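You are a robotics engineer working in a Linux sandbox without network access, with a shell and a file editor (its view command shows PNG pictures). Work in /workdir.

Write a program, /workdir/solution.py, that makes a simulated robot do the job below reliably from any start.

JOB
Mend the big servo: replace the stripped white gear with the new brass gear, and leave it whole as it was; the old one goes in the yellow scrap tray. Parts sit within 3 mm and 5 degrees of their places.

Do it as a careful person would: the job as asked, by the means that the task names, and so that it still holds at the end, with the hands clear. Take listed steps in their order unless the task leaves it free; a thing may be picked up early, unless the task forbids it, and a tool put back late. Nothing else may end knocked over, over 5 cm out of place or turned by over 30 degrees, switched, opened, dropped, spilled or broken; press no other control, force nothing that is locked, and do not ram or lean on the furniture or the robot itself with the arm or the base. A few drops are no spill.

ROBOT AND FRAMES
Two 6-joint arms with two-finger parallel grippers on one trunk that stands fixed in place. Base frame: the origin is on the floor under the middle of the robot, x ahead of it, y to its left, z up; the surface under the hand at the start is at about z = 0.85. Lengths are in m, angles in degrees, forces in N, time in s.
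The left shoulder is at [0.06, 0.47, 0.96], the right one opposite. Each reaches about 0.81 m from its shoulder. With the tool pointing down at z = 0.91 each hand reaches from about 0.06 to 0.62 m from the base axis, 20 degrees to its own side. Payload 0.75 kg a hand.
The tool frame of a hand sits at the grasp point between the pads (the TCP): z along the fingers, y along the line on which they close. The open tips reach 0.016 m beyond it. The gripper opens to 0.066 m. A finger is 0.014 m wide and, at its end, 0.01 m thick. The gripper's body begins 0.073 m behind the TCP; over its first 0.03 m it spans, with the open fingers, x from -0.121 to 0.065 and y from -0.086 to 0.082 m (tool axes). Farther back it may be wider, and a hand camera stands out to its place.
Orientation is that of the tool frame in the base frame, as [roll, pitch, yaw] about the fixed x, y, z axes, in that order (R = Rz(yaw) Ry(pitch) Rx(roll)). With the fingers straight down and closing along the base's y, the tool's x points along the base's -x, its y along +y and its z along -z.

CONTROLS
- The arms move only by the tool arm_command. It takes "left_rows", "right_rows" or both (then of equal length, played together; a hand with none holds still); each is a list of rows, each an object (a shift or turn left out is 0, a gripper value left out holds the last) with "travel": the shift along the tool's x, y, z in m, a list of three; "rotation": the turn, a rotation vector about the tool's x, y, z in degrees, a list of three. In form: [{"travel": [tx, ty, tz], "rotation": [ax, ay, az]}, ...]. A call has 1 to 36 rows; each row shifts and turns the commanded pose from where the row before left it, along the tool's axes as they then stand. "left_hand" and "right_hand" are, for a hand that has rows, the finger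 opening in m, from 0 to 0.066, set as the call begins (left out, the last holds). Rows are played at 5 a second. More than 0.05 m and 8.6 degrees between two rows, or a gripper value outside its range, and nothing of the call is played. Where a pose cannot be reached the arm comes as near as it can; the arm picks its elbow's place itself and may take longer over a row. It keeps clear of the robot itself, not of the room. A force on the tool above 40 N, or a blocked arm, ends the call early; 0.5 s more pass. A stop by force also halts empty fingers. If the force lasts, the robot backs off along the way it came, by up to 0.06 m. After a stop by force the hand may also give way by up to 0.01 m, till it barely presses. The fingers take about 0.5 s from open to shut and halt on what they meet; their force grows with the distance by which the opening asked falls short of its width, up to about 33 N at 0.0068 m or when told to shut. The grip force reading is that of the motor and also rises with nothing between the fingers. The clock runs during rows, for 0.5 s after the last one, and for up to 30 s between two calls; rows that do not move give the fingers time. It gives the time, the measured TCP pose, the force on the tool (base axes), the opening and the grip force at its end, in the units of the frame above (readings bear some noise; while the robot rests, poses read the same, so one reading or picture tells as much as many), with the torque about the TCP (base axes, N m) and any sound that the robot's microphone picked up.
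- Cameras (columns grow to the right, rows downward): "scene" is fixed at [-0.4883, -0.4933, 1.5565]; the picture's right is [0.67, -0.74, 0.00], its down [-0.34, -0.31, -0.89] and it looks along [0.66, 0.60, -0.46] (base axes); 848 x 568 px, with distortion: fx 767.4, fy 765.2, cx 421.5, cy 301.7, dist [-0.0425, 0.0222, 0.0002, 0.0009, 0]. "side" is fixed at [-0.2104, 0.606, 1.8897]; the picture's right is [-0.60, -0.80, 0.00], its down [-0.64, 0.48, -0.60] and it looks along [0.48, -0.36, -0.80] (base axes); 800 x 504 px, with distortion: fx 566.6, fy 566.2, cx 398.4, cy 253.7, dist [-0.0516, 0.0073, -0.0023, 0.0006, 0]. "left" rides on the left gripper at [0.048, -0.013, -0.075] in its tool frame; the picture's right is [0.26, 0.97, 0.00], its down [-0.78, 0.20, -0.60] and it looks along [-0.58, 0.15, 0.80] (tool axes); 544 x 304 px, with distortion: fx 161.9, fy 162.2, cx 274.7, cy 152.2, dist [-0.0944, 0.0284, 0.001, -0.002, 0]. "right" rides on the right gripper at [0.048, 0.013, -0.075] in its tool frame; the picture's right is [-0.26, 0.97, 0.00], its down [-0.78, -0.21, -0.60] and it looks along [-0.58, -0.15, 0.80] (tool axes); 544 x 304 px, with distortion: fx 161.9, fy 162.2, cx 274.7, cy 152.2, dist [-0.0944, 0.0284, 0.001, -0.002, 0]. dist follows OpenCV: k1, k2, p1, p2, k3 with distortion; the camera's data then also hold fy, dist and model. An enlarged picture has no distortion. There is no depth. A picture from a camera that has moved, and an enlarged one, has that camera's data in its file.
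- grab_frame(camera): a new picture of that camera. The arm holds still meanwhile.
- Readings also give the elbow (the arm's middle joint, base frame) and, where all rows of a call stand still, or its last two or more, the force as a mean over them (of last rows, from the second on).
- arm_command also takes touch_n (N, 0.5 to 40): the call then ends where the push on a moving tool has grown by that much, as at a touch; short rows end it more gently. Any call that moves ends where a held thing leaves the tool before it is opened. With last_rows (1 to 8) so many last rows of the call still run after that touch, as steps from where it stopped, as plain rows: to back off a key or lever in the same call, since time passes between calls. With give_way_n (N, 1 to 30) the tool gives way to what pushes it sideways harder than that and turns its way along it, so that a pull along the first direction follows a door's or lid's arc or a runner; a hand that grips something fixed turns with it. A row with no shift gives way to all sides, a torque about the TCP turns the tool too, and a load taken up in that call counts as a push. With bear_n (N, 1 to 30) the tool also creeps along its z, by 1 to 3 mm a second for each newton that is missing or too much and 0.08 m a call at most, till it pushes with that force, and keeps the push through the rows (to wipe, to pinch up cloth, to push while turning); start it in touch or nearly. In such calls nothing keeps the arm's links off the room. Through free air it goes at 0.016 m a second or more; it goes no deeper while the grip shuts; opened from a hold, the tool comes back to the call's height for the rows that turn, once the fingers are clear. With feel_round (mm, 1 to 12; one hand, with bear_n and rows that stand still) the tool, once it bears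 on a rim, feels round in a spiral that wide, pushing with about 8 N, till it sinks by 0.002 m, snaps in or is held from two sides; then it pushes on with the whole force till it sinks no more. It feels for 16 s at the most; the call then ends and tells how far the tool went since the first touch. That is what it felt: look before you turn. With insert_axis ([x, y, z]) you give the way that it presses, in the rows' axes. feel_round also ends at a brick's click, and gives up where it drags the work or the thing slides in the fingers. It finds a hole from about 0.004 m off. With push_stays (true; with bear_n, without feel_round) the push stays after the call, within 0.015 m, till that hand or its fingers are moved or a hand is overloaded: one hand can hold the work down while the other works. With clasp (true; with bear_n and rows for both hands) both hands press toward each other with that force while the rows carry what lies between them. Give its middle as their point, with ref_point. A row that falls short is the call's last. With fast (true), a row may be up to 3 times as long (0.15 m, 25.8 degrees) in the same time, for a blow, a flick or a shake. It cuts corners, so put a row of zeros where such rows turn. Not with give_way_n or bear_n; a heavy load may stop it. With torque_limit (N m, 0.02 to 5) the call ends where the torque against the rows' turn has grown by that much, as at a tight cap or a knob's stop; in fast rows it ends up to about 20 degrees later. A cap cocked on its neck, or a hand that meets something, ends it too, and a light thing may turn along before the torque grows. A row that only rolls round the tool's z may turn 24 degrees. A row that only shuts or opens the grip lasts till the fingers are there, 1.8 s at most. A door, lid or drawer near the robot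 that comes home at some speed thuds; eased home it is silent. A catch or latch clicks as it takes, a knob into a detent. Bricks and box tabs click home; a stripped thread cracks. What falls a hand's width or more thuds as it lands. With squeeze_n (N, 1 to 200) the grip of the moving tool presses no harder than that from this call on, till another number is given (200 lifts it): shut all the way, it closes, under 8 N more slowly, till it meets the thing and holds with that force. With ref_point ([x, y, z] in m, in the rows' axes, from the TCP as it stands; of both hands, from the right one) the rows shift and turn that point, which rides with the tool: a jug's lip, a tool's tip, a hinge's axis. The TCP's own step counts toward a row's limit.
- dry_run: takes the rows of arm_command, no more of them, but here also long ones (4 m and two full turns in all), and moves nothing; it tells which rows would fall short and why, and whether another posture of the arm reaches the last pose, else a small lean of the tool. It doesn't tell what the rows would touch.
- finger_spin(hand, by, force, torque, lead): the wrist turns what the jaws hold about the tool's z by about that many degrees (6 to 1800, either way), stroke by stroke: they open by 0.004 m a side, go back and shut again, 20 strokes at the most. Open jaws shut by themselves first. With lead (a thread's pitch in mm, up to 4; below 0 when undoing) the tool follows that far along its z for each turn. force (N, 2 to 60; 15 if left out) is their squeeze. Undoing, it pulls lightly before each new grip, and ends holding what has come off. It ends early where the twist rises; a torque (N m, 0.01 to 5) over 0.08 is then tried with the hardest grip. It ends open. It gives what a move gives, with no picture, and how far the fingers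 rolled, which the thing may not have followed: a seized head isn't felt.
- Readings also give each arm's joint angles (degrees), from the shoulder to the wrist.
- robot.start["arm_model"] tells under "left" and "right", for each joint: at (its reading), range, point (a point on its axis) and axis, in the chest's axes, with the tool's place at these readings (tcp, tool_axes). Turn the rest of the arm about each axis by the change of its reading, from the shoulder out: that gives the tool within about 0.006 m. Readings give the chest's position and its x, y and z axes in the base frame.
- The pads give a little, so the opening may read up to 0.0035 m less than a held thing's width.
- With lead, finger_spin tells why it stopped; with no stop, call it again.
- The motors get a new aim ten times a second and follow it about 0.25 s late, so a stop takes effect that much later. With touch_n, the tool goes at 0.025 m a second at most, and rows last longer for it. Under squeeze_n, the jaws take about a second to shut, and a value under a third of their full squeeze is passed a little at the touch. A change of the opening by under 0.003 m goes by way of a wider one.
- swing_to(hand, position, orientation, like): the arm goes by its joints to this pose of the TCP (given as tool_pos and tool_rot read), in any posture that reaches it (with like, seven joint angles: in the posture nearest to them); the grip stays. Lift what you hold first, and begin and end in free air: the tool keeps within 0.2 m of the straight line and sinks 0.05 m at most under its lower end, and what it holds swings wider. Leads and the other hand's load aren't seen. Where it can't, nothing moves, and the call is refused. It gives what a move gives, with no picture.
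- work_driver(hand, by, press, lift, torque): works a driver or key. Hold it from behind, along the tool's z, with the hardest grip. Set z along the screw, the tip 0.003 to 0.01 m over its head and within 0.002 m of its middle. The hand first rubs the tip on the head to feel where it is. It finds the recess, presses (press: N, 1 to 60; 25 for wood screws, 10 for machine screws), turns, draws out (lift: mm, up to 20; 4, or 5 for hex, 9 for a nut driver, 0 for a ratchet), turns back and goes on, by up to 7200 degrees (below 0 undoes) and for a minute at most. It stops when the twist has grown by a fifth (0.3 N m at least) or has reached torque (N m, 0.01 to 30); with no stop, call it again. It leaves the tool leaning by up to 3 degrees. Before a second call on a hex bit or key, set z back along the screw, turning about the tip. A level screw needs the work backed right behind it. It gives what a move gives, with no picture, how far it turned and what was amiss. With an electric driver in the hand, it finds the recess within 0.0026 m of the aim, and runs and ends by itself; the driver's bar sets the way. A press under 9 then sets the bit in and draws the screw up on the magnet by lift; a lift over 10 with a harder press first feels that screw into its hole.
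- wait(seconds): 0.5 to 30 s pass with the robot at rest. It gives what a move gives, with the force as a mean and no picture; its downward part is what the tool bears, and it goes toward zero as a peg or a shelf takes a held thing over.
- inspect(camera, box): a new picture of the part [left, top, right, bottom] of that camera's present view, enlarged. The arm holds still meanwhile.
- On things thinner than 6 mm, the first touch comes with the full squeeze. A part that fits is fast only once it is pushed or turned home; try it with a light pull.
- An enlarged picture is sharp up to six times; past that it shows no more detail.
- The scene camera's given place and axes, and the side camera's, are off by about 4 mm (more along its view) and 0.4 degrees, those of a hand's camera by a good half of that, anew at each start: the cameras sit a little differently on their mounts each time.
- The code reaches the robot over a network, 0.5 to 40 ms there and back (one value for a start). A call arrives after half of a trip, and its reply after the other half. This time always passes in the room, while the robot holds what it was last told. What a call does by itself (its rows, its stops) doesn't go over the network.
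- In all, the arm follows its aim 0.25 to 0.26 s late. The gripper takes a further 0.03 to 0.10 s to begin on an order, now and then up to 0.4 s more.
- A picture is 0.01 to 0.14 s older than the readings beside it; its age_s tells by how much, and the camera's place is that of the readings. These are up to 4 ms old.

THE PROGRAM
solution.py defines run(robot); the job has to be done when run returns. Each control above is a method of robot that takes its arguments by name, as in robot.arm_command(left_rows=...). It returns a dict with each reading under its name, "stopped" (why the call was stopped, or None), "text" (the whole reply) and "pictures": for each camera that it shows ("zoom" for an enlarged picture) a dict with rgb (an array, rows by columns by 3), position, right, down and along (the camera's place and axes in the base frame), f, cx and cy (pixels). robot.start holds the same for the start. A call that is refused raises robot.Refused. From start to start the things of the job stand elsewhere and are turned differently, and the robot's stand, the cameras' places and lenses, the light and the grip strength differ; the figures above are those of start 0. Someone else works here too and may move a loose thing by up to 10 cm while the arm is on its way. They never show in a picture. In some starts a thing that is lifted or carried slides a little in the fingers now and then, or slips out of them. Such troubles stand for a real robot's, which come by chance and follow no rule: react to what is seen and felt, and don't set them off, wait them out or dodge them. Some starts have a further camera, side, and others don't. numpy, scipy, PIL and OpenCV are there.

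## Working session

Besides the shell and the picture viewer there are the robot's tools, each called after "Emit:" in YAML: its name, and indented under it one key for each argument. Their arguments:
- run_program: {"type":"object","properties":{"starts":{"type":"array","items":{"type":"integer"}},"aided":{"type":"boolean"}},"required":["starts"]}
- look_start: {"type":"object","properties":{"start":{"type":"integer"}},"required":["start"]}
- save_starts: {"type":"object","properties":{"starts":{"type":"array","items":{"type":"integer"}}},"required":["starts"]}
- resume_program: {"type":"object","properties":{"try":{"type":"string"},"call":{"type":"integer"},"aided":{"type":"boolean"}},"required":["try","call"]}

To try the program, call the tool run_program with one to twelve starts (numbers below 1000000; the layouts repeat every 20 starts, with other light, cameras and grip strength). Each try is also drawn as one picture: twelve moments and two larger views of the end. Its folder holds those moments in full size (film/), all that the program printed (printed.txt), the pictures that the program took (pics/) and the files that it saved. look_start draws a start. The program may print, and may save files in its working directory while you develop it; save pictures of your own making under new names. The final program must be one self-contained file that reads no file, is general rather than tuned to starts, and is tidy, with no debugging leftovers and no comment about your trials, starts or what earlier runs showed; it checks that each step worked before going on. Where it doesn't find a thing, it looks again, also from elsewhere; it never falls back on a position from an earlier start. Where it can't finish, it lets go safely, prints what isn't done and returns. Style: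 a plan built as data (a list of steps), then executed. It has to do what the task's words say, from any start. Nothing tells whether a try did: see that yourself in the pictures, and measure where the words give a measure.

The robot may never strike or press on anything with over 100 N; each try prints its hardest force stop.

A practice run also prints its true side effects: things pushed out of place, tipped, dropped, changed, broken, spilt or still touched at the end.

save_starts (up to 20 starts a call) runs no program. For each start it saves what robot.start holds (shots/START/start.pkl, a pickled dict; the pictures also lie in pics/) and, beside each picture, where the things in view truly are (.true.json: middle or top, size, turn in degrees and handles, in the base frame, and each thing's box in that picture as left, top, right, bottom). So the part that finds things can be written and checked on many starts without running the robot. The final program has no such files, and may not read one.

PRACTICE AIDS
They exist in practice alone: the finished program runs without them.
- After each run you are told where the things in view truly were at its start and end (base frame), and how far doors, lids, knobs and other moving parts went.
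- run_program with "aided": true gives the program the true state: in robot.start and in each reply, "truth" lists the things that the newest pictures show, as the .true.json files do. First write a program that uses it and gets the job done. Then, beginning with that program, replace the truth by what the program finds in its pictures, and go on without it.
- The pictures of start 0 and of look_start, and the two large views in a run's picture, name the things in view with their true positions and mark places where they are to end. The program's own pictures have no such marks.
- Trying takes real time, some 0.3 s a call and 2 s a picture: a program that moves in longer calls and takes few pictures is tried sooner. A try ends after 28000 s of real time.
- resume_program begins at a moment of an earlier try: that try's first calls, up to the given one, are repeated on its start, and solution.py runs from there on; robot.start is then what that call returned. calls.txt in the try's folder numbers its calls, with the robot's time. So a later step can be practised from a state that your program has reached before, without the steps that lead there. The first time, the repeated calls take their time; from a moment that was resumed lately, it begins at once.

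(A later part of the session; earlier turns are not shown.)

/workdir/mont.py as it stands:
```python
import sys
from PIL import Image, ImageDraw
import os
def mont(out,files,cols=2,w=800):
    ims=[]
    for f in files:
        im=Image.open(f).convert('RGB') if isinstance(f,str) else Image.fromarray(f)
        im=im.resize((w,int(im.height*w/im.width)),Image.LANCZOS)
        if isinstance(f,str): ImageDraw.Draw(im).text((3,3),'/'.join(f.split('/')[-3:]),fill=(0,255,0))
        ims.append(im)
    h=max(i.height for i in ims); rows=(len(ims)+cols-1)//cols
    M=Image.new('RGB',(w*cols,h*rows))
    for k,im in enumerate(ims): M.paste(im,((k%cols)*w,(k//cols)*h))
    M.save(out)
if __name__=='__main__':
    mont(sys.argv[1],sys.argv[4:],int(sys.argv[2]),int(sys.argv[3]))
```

Emit:
run_program:
  starts: [4,7,9,13,16,18]
  aided: true

```text
start 4: the program ran to its end; ended at 25 s after 32 calls; force stops 0; side effects: none; picture: runs/012_start4/film.png
truly, at the start (base frame, m): new brass gear middle [0.451, 0.117, 0.858], turned 8.0 degrees; black gear cover middle [0.355, 0.23, 0.912], turned -90.0 degrees; red servo horn middle [0.355, 0.211, 0.934], turned -90.0 degrees; scrap tray top [0.345, 0.0, 0.854], turned -90.0 degrees; big servo leaflet middle [0.371, 0.622, 0.983], turned -90.0 degrees; wire cutters handle middle [0.602, 0.234, 0.856], turned to -0.0 degrees (shut 0.0, open 22.0); wire cutters middle [0.603, 0.202, 0.855], turned -21.0 degrees; camera tripod middle [0.755, 0.212, 1.115], turned -39.0 degrees; aa battery middle [0.42, -0.19, 0.857], turned -77.0 degrees; circuit board middle [0.61, 0.68, 0.856], turned -103.0 degrees
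truly, at the end (base frame, m): new brass gear middle [0.451, 0.117, 0.858], turned 8.0 degrees; black gear cover middle [0.355, 0.23, 0.912], turned -90.0 degrees; red servo horn middle [0.355, 0.211, 0.934], turned -90.0 degrees; scrap tray top [0.345, 0.0, 0.854], turned -90.0 degrees; wire cutters middle [0.603, 0.202, 0.855], turned -21.0 degrees; wire cutters handle middle [0.602, 0.234, 0.856], turned to -0.0 degrees (shut 0.0, open 22.0); yellow scrap tray middle [0.345, 0.0, 0.862], turned -90.0 degrees; camera tripod middle [0.755, 0.212, 1.115], turned -39.0 degrees; aa battery middle [0.42, -0.19, 0.857], turned -77.0 degrees; servo connector middle [0.791, 0.261, 0.852], turned 9.0 degrees; plywood sheet middle [0.713, -0.143, 0.851], turned -74.0 degrees
truly, parts that move: wire cutters handle turns from 0 (shut) to 22 (open) degrees: -0 at the start, -0 to -0 on the way, -0 at the end; tripod pan head turns from -180 (shut) to 180 (open) degrees: -0 at the start, -0 to -0 on the way, -0 at the end

start 7: the program ran to its end; ended at 29 s after 32 calls; force stops 0; side effects: none; picture: runs/012_start7/film.png
truly, at the start (base frame, m): new brass gear middle [0.488, 0.145, 0.858], turned -89.0 degrees; black gear cover middle [0.405, 0.08, 0.912], turned -90.0 degrees; red servo horn middle [0.405, 0.061, 0.934], turned -90.0 degrees; scrap tray top [0.395, -0.15, 0.854], turned -90.0 degrees; yellow scrap tray middle [0.395, -0.15, 0.862], turned -90.0 degrees; big servo leaflet middle [0.433, 0.454, 0.983], turned -91.0 degrees; aa battery middle [0.47, -0.34, 0.857], turned -77.0 degrees; wire cutters middle [0.653, 0.052, 0.855], turned -21.0 degrees; wire cutters handle middle [0.652, 0.084, 0.856], turned to -0.0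 degrees (shut 0.0, open 22.0)
truly, at the end (base frame, m): new brass gear middle [0.488, 0.145, 0.858], turned -89.0 degrees; black gear cover middle [0.405, 0.08, 0.912], turned -90.0 degrees; red servo horn middle [0.405, 0.061, 0.934], turned -90.0 degrees; scrap tray top [0.395, -0.15, 0.854], turned -90.0 degrees; wire cutters middle [0.653, 0.052, 0.855], turned -21.0 degrees; yellow scrap tray middle [0.395, -0.15, 0.862], turned -90.0 degrees; wire cutters handle middle [0.652, 0.084, 0.856], turned to -0.0 degrees (shut 0.0, open 22.0); camera tripod middle [0.805, 0.062, 1.115], turned -39.0 degrees; aa battery middle [0.47, -0.34, 0.857], turned -77.0 degrees; big servo leaflet middle [0.433, 0.454, 0.983], turned -91.0 degrees
truly, parts that move: wire cutters handle turns from 0 (shut) to 22 (open) degrees: -0 at the start, -0 to -0 on the way, -0 at the end

start 9: the program ran to its end; ended at 28 s after 32 calls; force stops 0; side effects: none; picture: runs/012_start9/film.png
truly, at the start (base frame, m): new brass gear middle [0.419, -0.038, 0.858], turned 143.0 degrees; black gear cover middle [0.455, 0.08, 0.912], turned -90.0 degrees; red servo horn middle [0.455, 0.061, 0.934], turned -90.0 degrees; scrap tray top [0.445, -0.15, 0.854], turned -90.0 degrees; yellow scrap tray middle [0.445, -0.15, 0.862], turned -90.0 degrees; big servo leaflet middle [0.474, 0.449, 0.983], turned -94.0 degrees; aa battery middle [0.52, -0.34, 0.857], turned -77.0 degrees
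truly, at the end (base frame, m): new brass gear middle [0.419, -0.038, 0.858], turned 143.0 degrees; black gear cover middle [0.455, 0.08, 0.912], turned -90.0 degrees; red servo horn middle [0.455, 0.061, 0.934], turned -90.0 degrees; scrap tray top [0.445, -0.15, 0.854], turned -90.0 degrees; wire cutters middle [0.703, 0.052, 0.855], turned -21.0 degrees; yellow scrap tray middle [0.445, -0.15, 0.862], turned -90.0 degrees; wire cutters handle middle [0.702, 0.084, 0.856], turned to -0.0 degrees (shut 0.0, open 22.0); big servo leaflet middle [0.474, 0.449, 0.983], turned -94.0 degrees; camera tripod middle [0.855, 0.062, 1.115], turned -39.0 degrees; aa battery middle [0.52, -0.34, 0.857], turned -77.0 degrees; servo connector middle [0.891, 0.111, 0.852], turned 9.0 degrees
truly, parts that move: wire cutters handle turns from 0 (shut) to 22 (open) degrees: -0 at the start, -0 to -0 on the way, -0 at the end

start 13: the program ran to its end; ended at 28 s after 32 calls; force stops 0; side effects: none; picture: runs/012_start13/film.png
truly, at the start (base frame, m): new brass gear middle [0.431, -0.05, 0.858], turned 19.0 degrees; black gear cover middle [0.455, 0.08, 0.912], turned -90.0 degrees; red servo horn middle [0.455, 0.061, 0.934], turned -90.0 degrees; scrap tray top [0.445, -0.15, 0.854], turned -90.0 degrees; yellow scrap tray middle [0.445, -0.15, 0.862], turned -90.0 degrees
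truly, at the end (base frame, m): new brass gear middle [0.431, -0.05, 0.858], turned 19.0 degrees; black gear cover middle [0.455, 0.08, 0.912], turned -90.0 degrees; red servo horn middle [0.455, 0.061, 0.934], turned -90.0 degrees; scrap tray top [0.445, -0.15, 0.854], turned -90.0 degrees; yellow scrap tray middle [0.445, -0.15, 0.862], turned -90.0 degrees; wire cutters middle [0.703, 0.052, 0.855], turned -21.0 degrees; wire cutters handle middle [0.702, 0.084, 0.856], turned to -0.0 degrees (shut 0.0, open 22.0); camera tripod middle [0.855, 0.062, 1.115], turned -39.0 degrees; aa battery middle [0.52, -0.34, 0.857], turned -77.0 degrees; big servo leaflet middle [0.47, 0.472, 0.983], turned -90.0 degrees; servo connector middle [0.891, 0.111, 0.852], turned 9.0 degrees
truly, parts that move: wire cutters handle turns from 0 (shut) to 22 (open) degrees: -0 at the start, -0 to -0 on the way, -0 at the end

start 16: the program ran to its end; ended at 29 s after 32 calls; force stops 0; side effects: none; picture: runs/012_start16/film.png
truly, at the start (base frame, m): new brass gear middle [0.292, 0.043, 0.858], turned -93.0 degrees; black gear cover middle [0.305, 0.18, 0.912], turned -90.0 degrees; red servo horn middle [0.305, 0.161, 0.934], turned -90.0 degrees; scrap tray top [0.295, -0.05, 0.854], turned -90.0 degrees; yellow scrap tray middle [0.295, -0.05, 0.862], turned -90.0 degrees; big servo leaflet middle [0.32, 0.562, 0.983], turned -88.0 degrees; aa battery middle [0.37, -0.24, 0.857], turned -77.0 degrees; wire cutters middle [0.553, 0.152, 0.855], turned -21.0 degrees; camera tripod middle [0.705, 0.162, 1.115], turned -39.0 degrees; wire cutters handle middle [0.552, 0.184, 0.856], turned to -0.0 degrees (shut 0.0, open 22.0)
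truly, at the end (base frame, m): new brass gear middle [0.292, 0.043, 0.858], turned -93.0 degrees; black gear cover middle [0.305, 0.18, 0.912], turned -90.0 degrees; red servo horn middle [0.305, 0.161, 0.934], turned -90.0 degrees; scrap tray top [0.295, -0.05, 0.854], turned -90.0 degrees; wire cutters middle [0.553, 0.152, 0.855], turned -21.0 degrees; wire cutters handle middle [0.552, 0.184, 0.856], turned to -0.0 degrees (shut 0.0, open 22.0); yellow scrap tray middle [0.295, -0.05, 0.862], turned -90.0 degrees; camera tripod middle [0.705, 0.162, 1.115], turned -39.0 degrees; aa battery middle [0.37, -0.24, 0.857], turned -77.0 degrees; big servo leaflet middle [0.32, 0.562, 0.983], turned -88.0 degrees; plywood sheet middle [0.663, -0.193, 0.851], turned -74.0 degrees
truly, parts that move: wire cutters handle turns from 0 (shut) to 22 (open) degrees: -0 at the start, -0 to -0 on the way, -0 at the end

start 18: the program ran to its end; ended at 25 s after 32 calls; force stops 0; side effects: none; picture: runs/012_start18/film.png
truly, at the start (base frame, m): new brass gear middle [0.28, 0.225, 0.858], turned -133.0 degrees; black gear cover middle [0.355, 0.18, 0.912], turned -90.0 degrees; red servo horn middle [0.355, 0.161, 0.934], turned -90.0 degrees; scrap tray top [0.345, -0.05, 0.854], turned -90.0 degrees; big servo leaflet middle [0.365, 0.564, 0.983], turned -89.0 degrees; aa battery middle [0.42, -0.24, 0.857], turned -77.0 degrees; camera tripod middle [0.755, 0.162, 1.115], turned -39.0 degrees; wire cutters handle middle [0.602, 0.184, 0.856], turned to -0.0 degrees (shut 0.0, open 22.0); wire cutters middle [0.603, 0.152, 0.855], turned -21.0 degrees; yellow scrap tray middle [0.345, -0.05, 0.862], turned -90.0 degrees
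truly, at the end (base frame, m): new brass gear middle [0.28, 0.225, 0.858], turned -133.0 degrees; black gear cover middle [0.355, 0.18, 0.912], turned -90.0 degrees; red servo horn middle [0.355, 0.161, 0.934], turned -90.0 degrees; scrap tray top [0.345, -0.05, 0.854], turned -90.0 degrees; wire cutters middle [0.603, 0.152, 0.855], turned -21.0 degrees; wire cutters handle middle [0.602, 0.184, 0.856], turned to -0.0 degrees (shut 0.0, open 22.0); yellow scrap tray middle [0.345, -0.05, 0.862], turned -90.0 degrees; camera tripod middle [0.755, 0.162, 1.115], turned -39.0 degrees; aa battery middle [0.42, -0.24, 0.857], turned -77.0 degrees; big servo leaflet middle [0.365, 0.564, 0.983], turned -89.0 degrees; plywood sheet middle [0.713, -0.193, 0.851], turned -74.0 degrees
truly, parts that move: wire cutters handle turns from 0 (shut) to 22 (open) degrees: -0 at the start, -0 to -0 on the way, -0 at the end; tripod pan head turns from -180 (shut) to 180 (open) degrees: -0 at the start, -0 to -0 on the way, -0 at the end
```

```bash
cd /workdir; python3 mont.py v/a.png 3 544 runs/01[2-7]*/z_c2.png runs/01[2-7]*/z_f35.png
```

```text
(no output)
```

View /workdir/v/a.png

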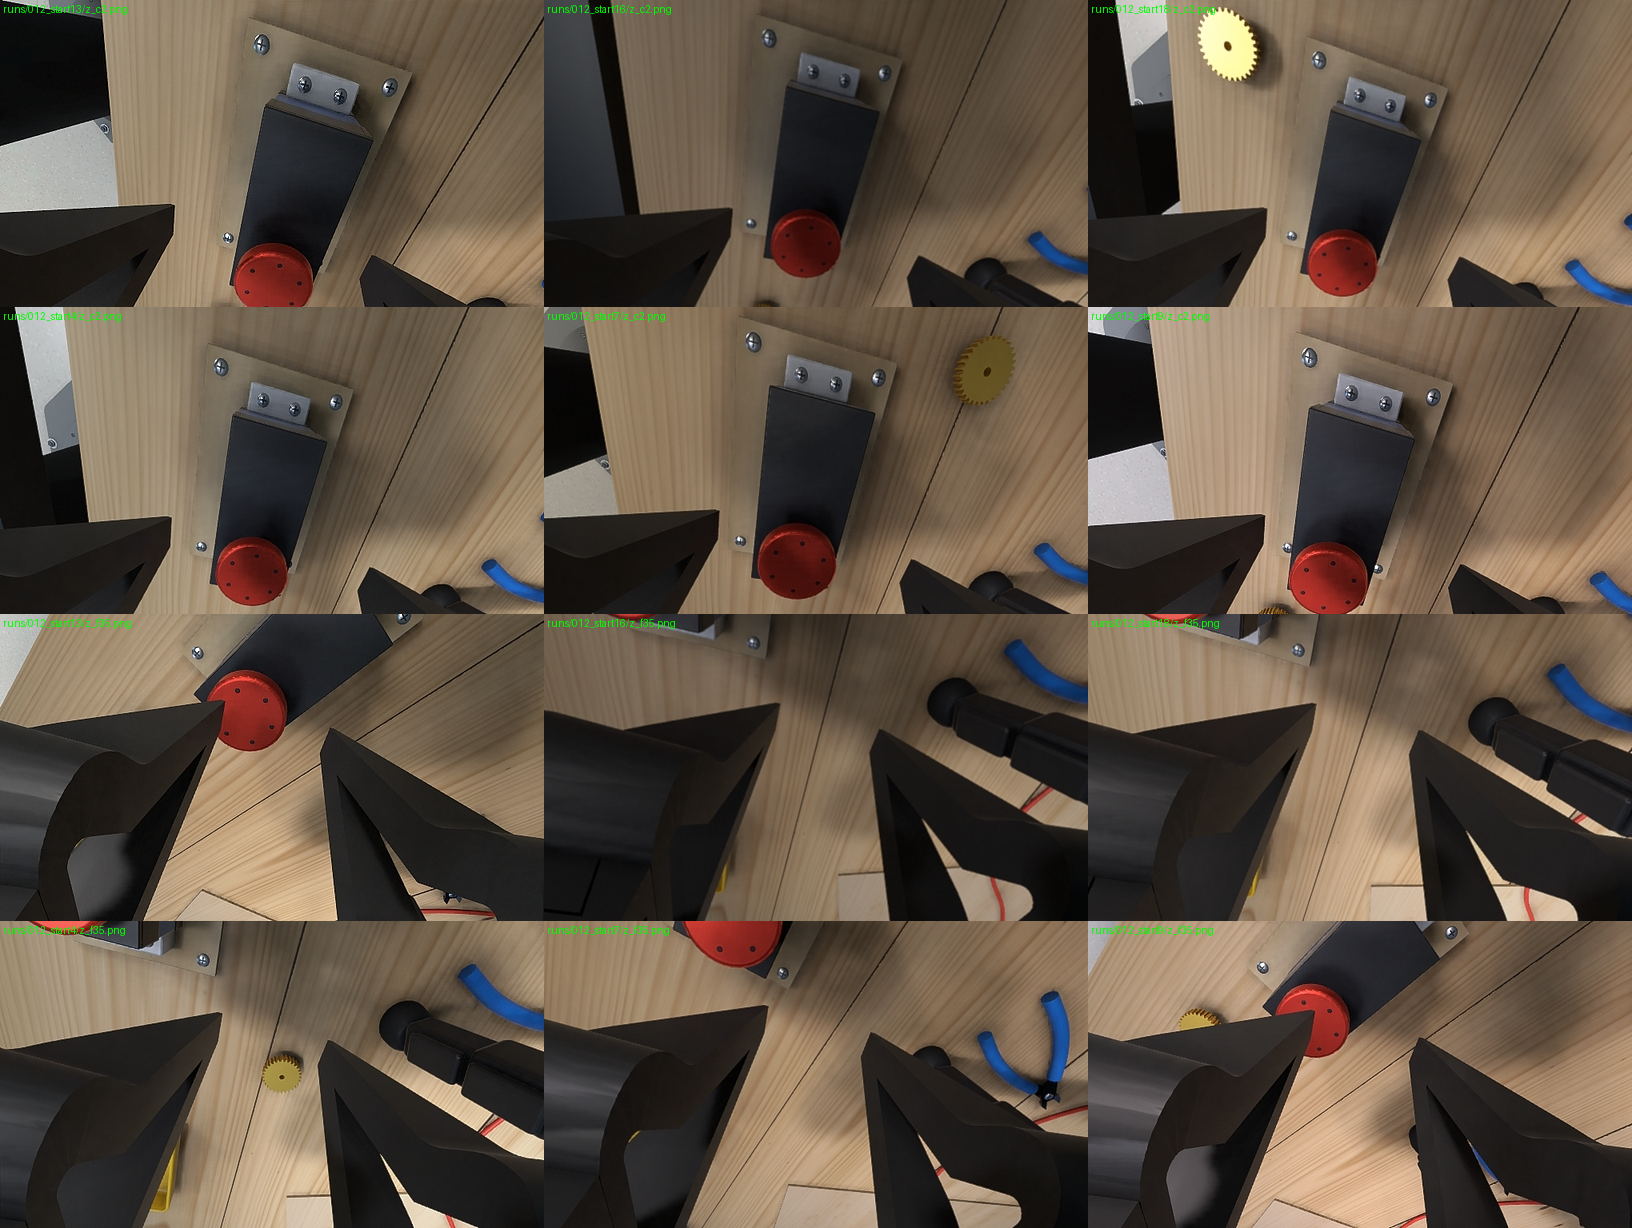

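```bash
cd /workdir && ls -la . src runs | head -80 && cat dev0.py t.py
```

```text
.:
total 64
drwxr-xr-x  8 agent agent 4096 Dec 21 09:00 .
drwxr-xr-x 22 root  root  4096 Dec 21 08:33 ..
-rw-r--r--  1 agent agent 1114 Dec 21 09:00 an.py
-rw-r--r--  1 agent agent 2716 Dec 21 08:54 dev0.py
-rw-r--r--  1 agent agent  914 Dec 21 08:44 kin.py
-rw-r--r--  1 agent agent  678 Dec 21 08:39 mont.py
drwxr-xr-x  2 agent agent 4096 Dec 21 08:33 pics
drwxr-xr-x 18 agent agent 4096 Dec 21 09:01 runs
drwxr-xr-x 22 agent agent 4096 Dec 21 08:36 shots
-rw-r--r--  1 agent agent 3705 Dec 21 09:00 solution.py
drwxr-xr-x  2 agent agent 4096 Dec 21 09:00 src
drwxr-xr-x  3 agent agent 4096 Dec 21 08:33 start0
-rw-r--r--  1 agent agent  989 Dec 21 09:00 t.py
drwxr-xr-x  2 agent agent 4096 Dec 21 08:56 v
-rw-r--r--  1 agent agent 3686 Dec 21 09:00 vis.py

runs:
total 72
drwxr-xr-x 18 agent agent 4096 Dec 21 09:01 .
drwxr-xr-x  8 agent agent 4096 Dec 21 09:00 ..
drwxr-xr-x  4 agent agent 4096 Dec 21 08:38 002_start1
drwxr-xr-x  4 agent agent 4096 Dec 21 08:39 003_start1
drwxr-xr-x  4 agent agent 4096 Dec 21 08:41 004_start1
drwxr-xr-x  4 agent agent 4096 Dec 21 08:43 005_start1
drwxr-xr-x  4 agent agent 4096 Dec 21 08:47 006_start1
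drwxr-xr-x  4 agent agent 4096 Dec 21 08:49 007_start1
drwxr-xr-x  4 agent agent 4096 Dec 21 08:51 008_start1
drwxr-xr-x  4 agent agent 4096 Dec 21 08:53 009_start1
drwxr-xr-x  4 agent agent 4096 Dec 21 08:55 010_start1
drwxr-xr-x  4 agent agent 4096 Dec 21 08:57 011_start1
drwxr-xr-x  4 agent agent 4096 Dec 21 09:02 012_start13
drwxr-xr-x  4 agent agent 4096 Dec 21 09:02 012_start16
drwxr-xr-x  4 agent agent 4096 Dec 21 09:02 012_start18
drwxr-xr-x  4 agent agent 4096 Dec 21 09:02 012_start4
drwxr-xr-x  4 agent agent 4096 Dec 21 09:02 012_start7
drwxr-xr-x  4 agent agent 4096 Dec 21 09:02 012_start9

src:
total 28
drwxr-xr-x 2 agent agent  4096 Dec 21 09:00 .
drwxr-xr-x 8 agent agent  4096 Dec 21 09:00 ..
-rw-r--r-- 1 agent agent  1173 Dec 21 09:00 a_geom.py
-rw-r--r-- 1 agent agent  1480 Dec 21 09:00 b_model.py
-rw-r--r-- 1 agent agent 10781 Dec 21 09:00 c_vision.py
import numpy as np, pickle
from PIL import Image
from scipy.spatial.transform import Rotation as Rot
np.set_printoptions(precision=4,suppress=True,linewidth=200)
def Rz(a): return Rot.from_euler('z',a,degrees=True).as_matrix()
def Rx(a): return Rot.from_euler('x',a,degrees=True).as_matrix()
def Ry(a): return Rot.from_euler('y',a,degrees=True).as_matrix()
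DOWN=np.diag([-1.,1,-1])
def proj(c,p):
    d=np.array(p)-c['position']; z=d@c['along']
    return c['cx']+c['f']*(d@c['right'])/z, c['cy']+c['f']*(d@c['down'])/z
class A:
    def __init__(s,robot,side='left'):
        s.robot=robot; s.side=side; s.r=robot.start; s.n=0; s.shots={}
    @property
    def p(s): return np.array(s.r[s.side+'_tool_pos'])
    @property
    def R(s): return Rot.from_euler('xyz',s.r[s.side+'_tool_rot'],degrees=True).as_matrix()
    def log(s,tag=''):
        r=s.r;k=s.side
        print(tag,'t',r['t'],'p',r[k+'_tool_pos'],'rot',r[k+'_tool_rot'],'F',r[k+'_wrist_force'],'T',r[k+'_torque'],'w',r[k+'_gripper_width'],r[k+'_finger_force'],r['stopped'],[l for l in r['text'].split('\n') if not l.startswith(('left_','right_','chest','t:','left joints','right joints'))])
    def cmd(s,rows,hand=None,**kw):
        a={s.side+'_rows':rows}
        if hand is not None: a[s.side+'_hand']=hand
        s.r=s.robot.arm_command(**a,**kw); return s.r
    def shift(s,d,dR=None,step=0.02,astep=6,still=0,hand=None,**kw):
        R=s.R; d=np.array(d,float)
        w=np.zeros(3) if dR is None else Rot.from_matrix(dR).as_rotvec()
        n=int(max(1,np.ceil(np.linalg.norm(d)/step),np.ceil(np.degrees(np.linalg.norm(w))/astep)))
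        rows=[]
        for i in range(n):
            rows.append(dict(travel=(R.T@d/n).tolist(),rotation=np.degrees(R.T@w/n).tolist()))
            R=Rot.from_rotvec(w/n).as_matrix()@R
        rows+=[dict(travel=[0,0,0])]*still
        for i in range(0,len(rows),36): s.cmd(rows[i:i+36],hand,**kw)
    def go(s,p,R=None,it=1,**kw):
        for i in range(it):
            s.shift(np.array(p)-s.p,None if R is None else R@s.R.T,**kw)
    def zoom(s,name,cam,box):
        r=s.robot.inspect(camera=cam,box=[int(round(b)) for b in box]); z=r['pictures']['zoom']
        Image.fromarray(z['rgb']).save(f'z_{name}.png'); s.shots[name]=dict(z,reading={k:v for k,v in s.r.items() if k!='pictures'})
        pickle.dump(s.shots,open('shots.pkl','wb'))
        return z
    def hz(s,name,k=3,u=272,v=152):
        return s.zoom(name,s.side,[u-272/k,v-152/k,u+272/k,v+152/k])
    def sz(s,name,p,w=70,cam='scene'):
        u,v=proj((s.robot.start if cam in s.robot.start['pictures'] else pickle.load(open('/workdir/shots/1/start.pkl','rb')))['pictures'][cam],p)
        return s.zoom(name,cam,[u-w,v-w*.66,u+w,v+w*.66])
def run(robot):
    T={t['name']:t for t in robot.start['truth']}
    cov=np.array(T['black gear cover']['centre']); horn=np.array(T['red servo horn']['centre'])
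    a=A(robot); b=A(robot,'right')
    b.go([0.3,-0.45,1.16])
    R=Rz(-90)@DOWN
    a.go([a.p[0],a.p[1],1.15]); a.go([horn[0],horn[1],1.14],R)
    a.go(cov+[0,0,0.16],R); a.hz('c0',1.5,v=102)
    a.go(cov+[0,0,0.10],R); a.hz('c1',2,v=80)
    a.go(cov+[0,0,0.06],R); a.hz('c2',2,v=80)
    a.go(cov+[0.02,0,0.06],R); a.hz('c3',2,v=80)
    a.go(cov+[-0.02,0,0.06],R); a.hz('c4',2,v=80)
    a.go(cov+[0,0,0.06],R); a.hz('c5',2,v=80)
    a.go(cov+[0,0.03,0.06],R); a.hz('c6',2,v=80)
    a.go(cov+[0,0,0.06],R); a.hz('c7',2,v=80)
    a.go(cov+[0,0,0.06],Rx(-20)@R); a.hz('c8',2,v=80)
    a.go(cov+[0,0,0.06],Rz(40)@R); a.hz('c9',2,v=80)
    a.sz('s0',cov-[0,0,.015],75); a.sz('s1',cov-[0,0,.015],45,'side')
    a.go(cov+[0.07,-.05,0.06],R)
    for w in (66,35,5):
        a.shift([0,0,0],still=3,hand=w/1000); a.hz(f'f{w}',2,v=145)
```

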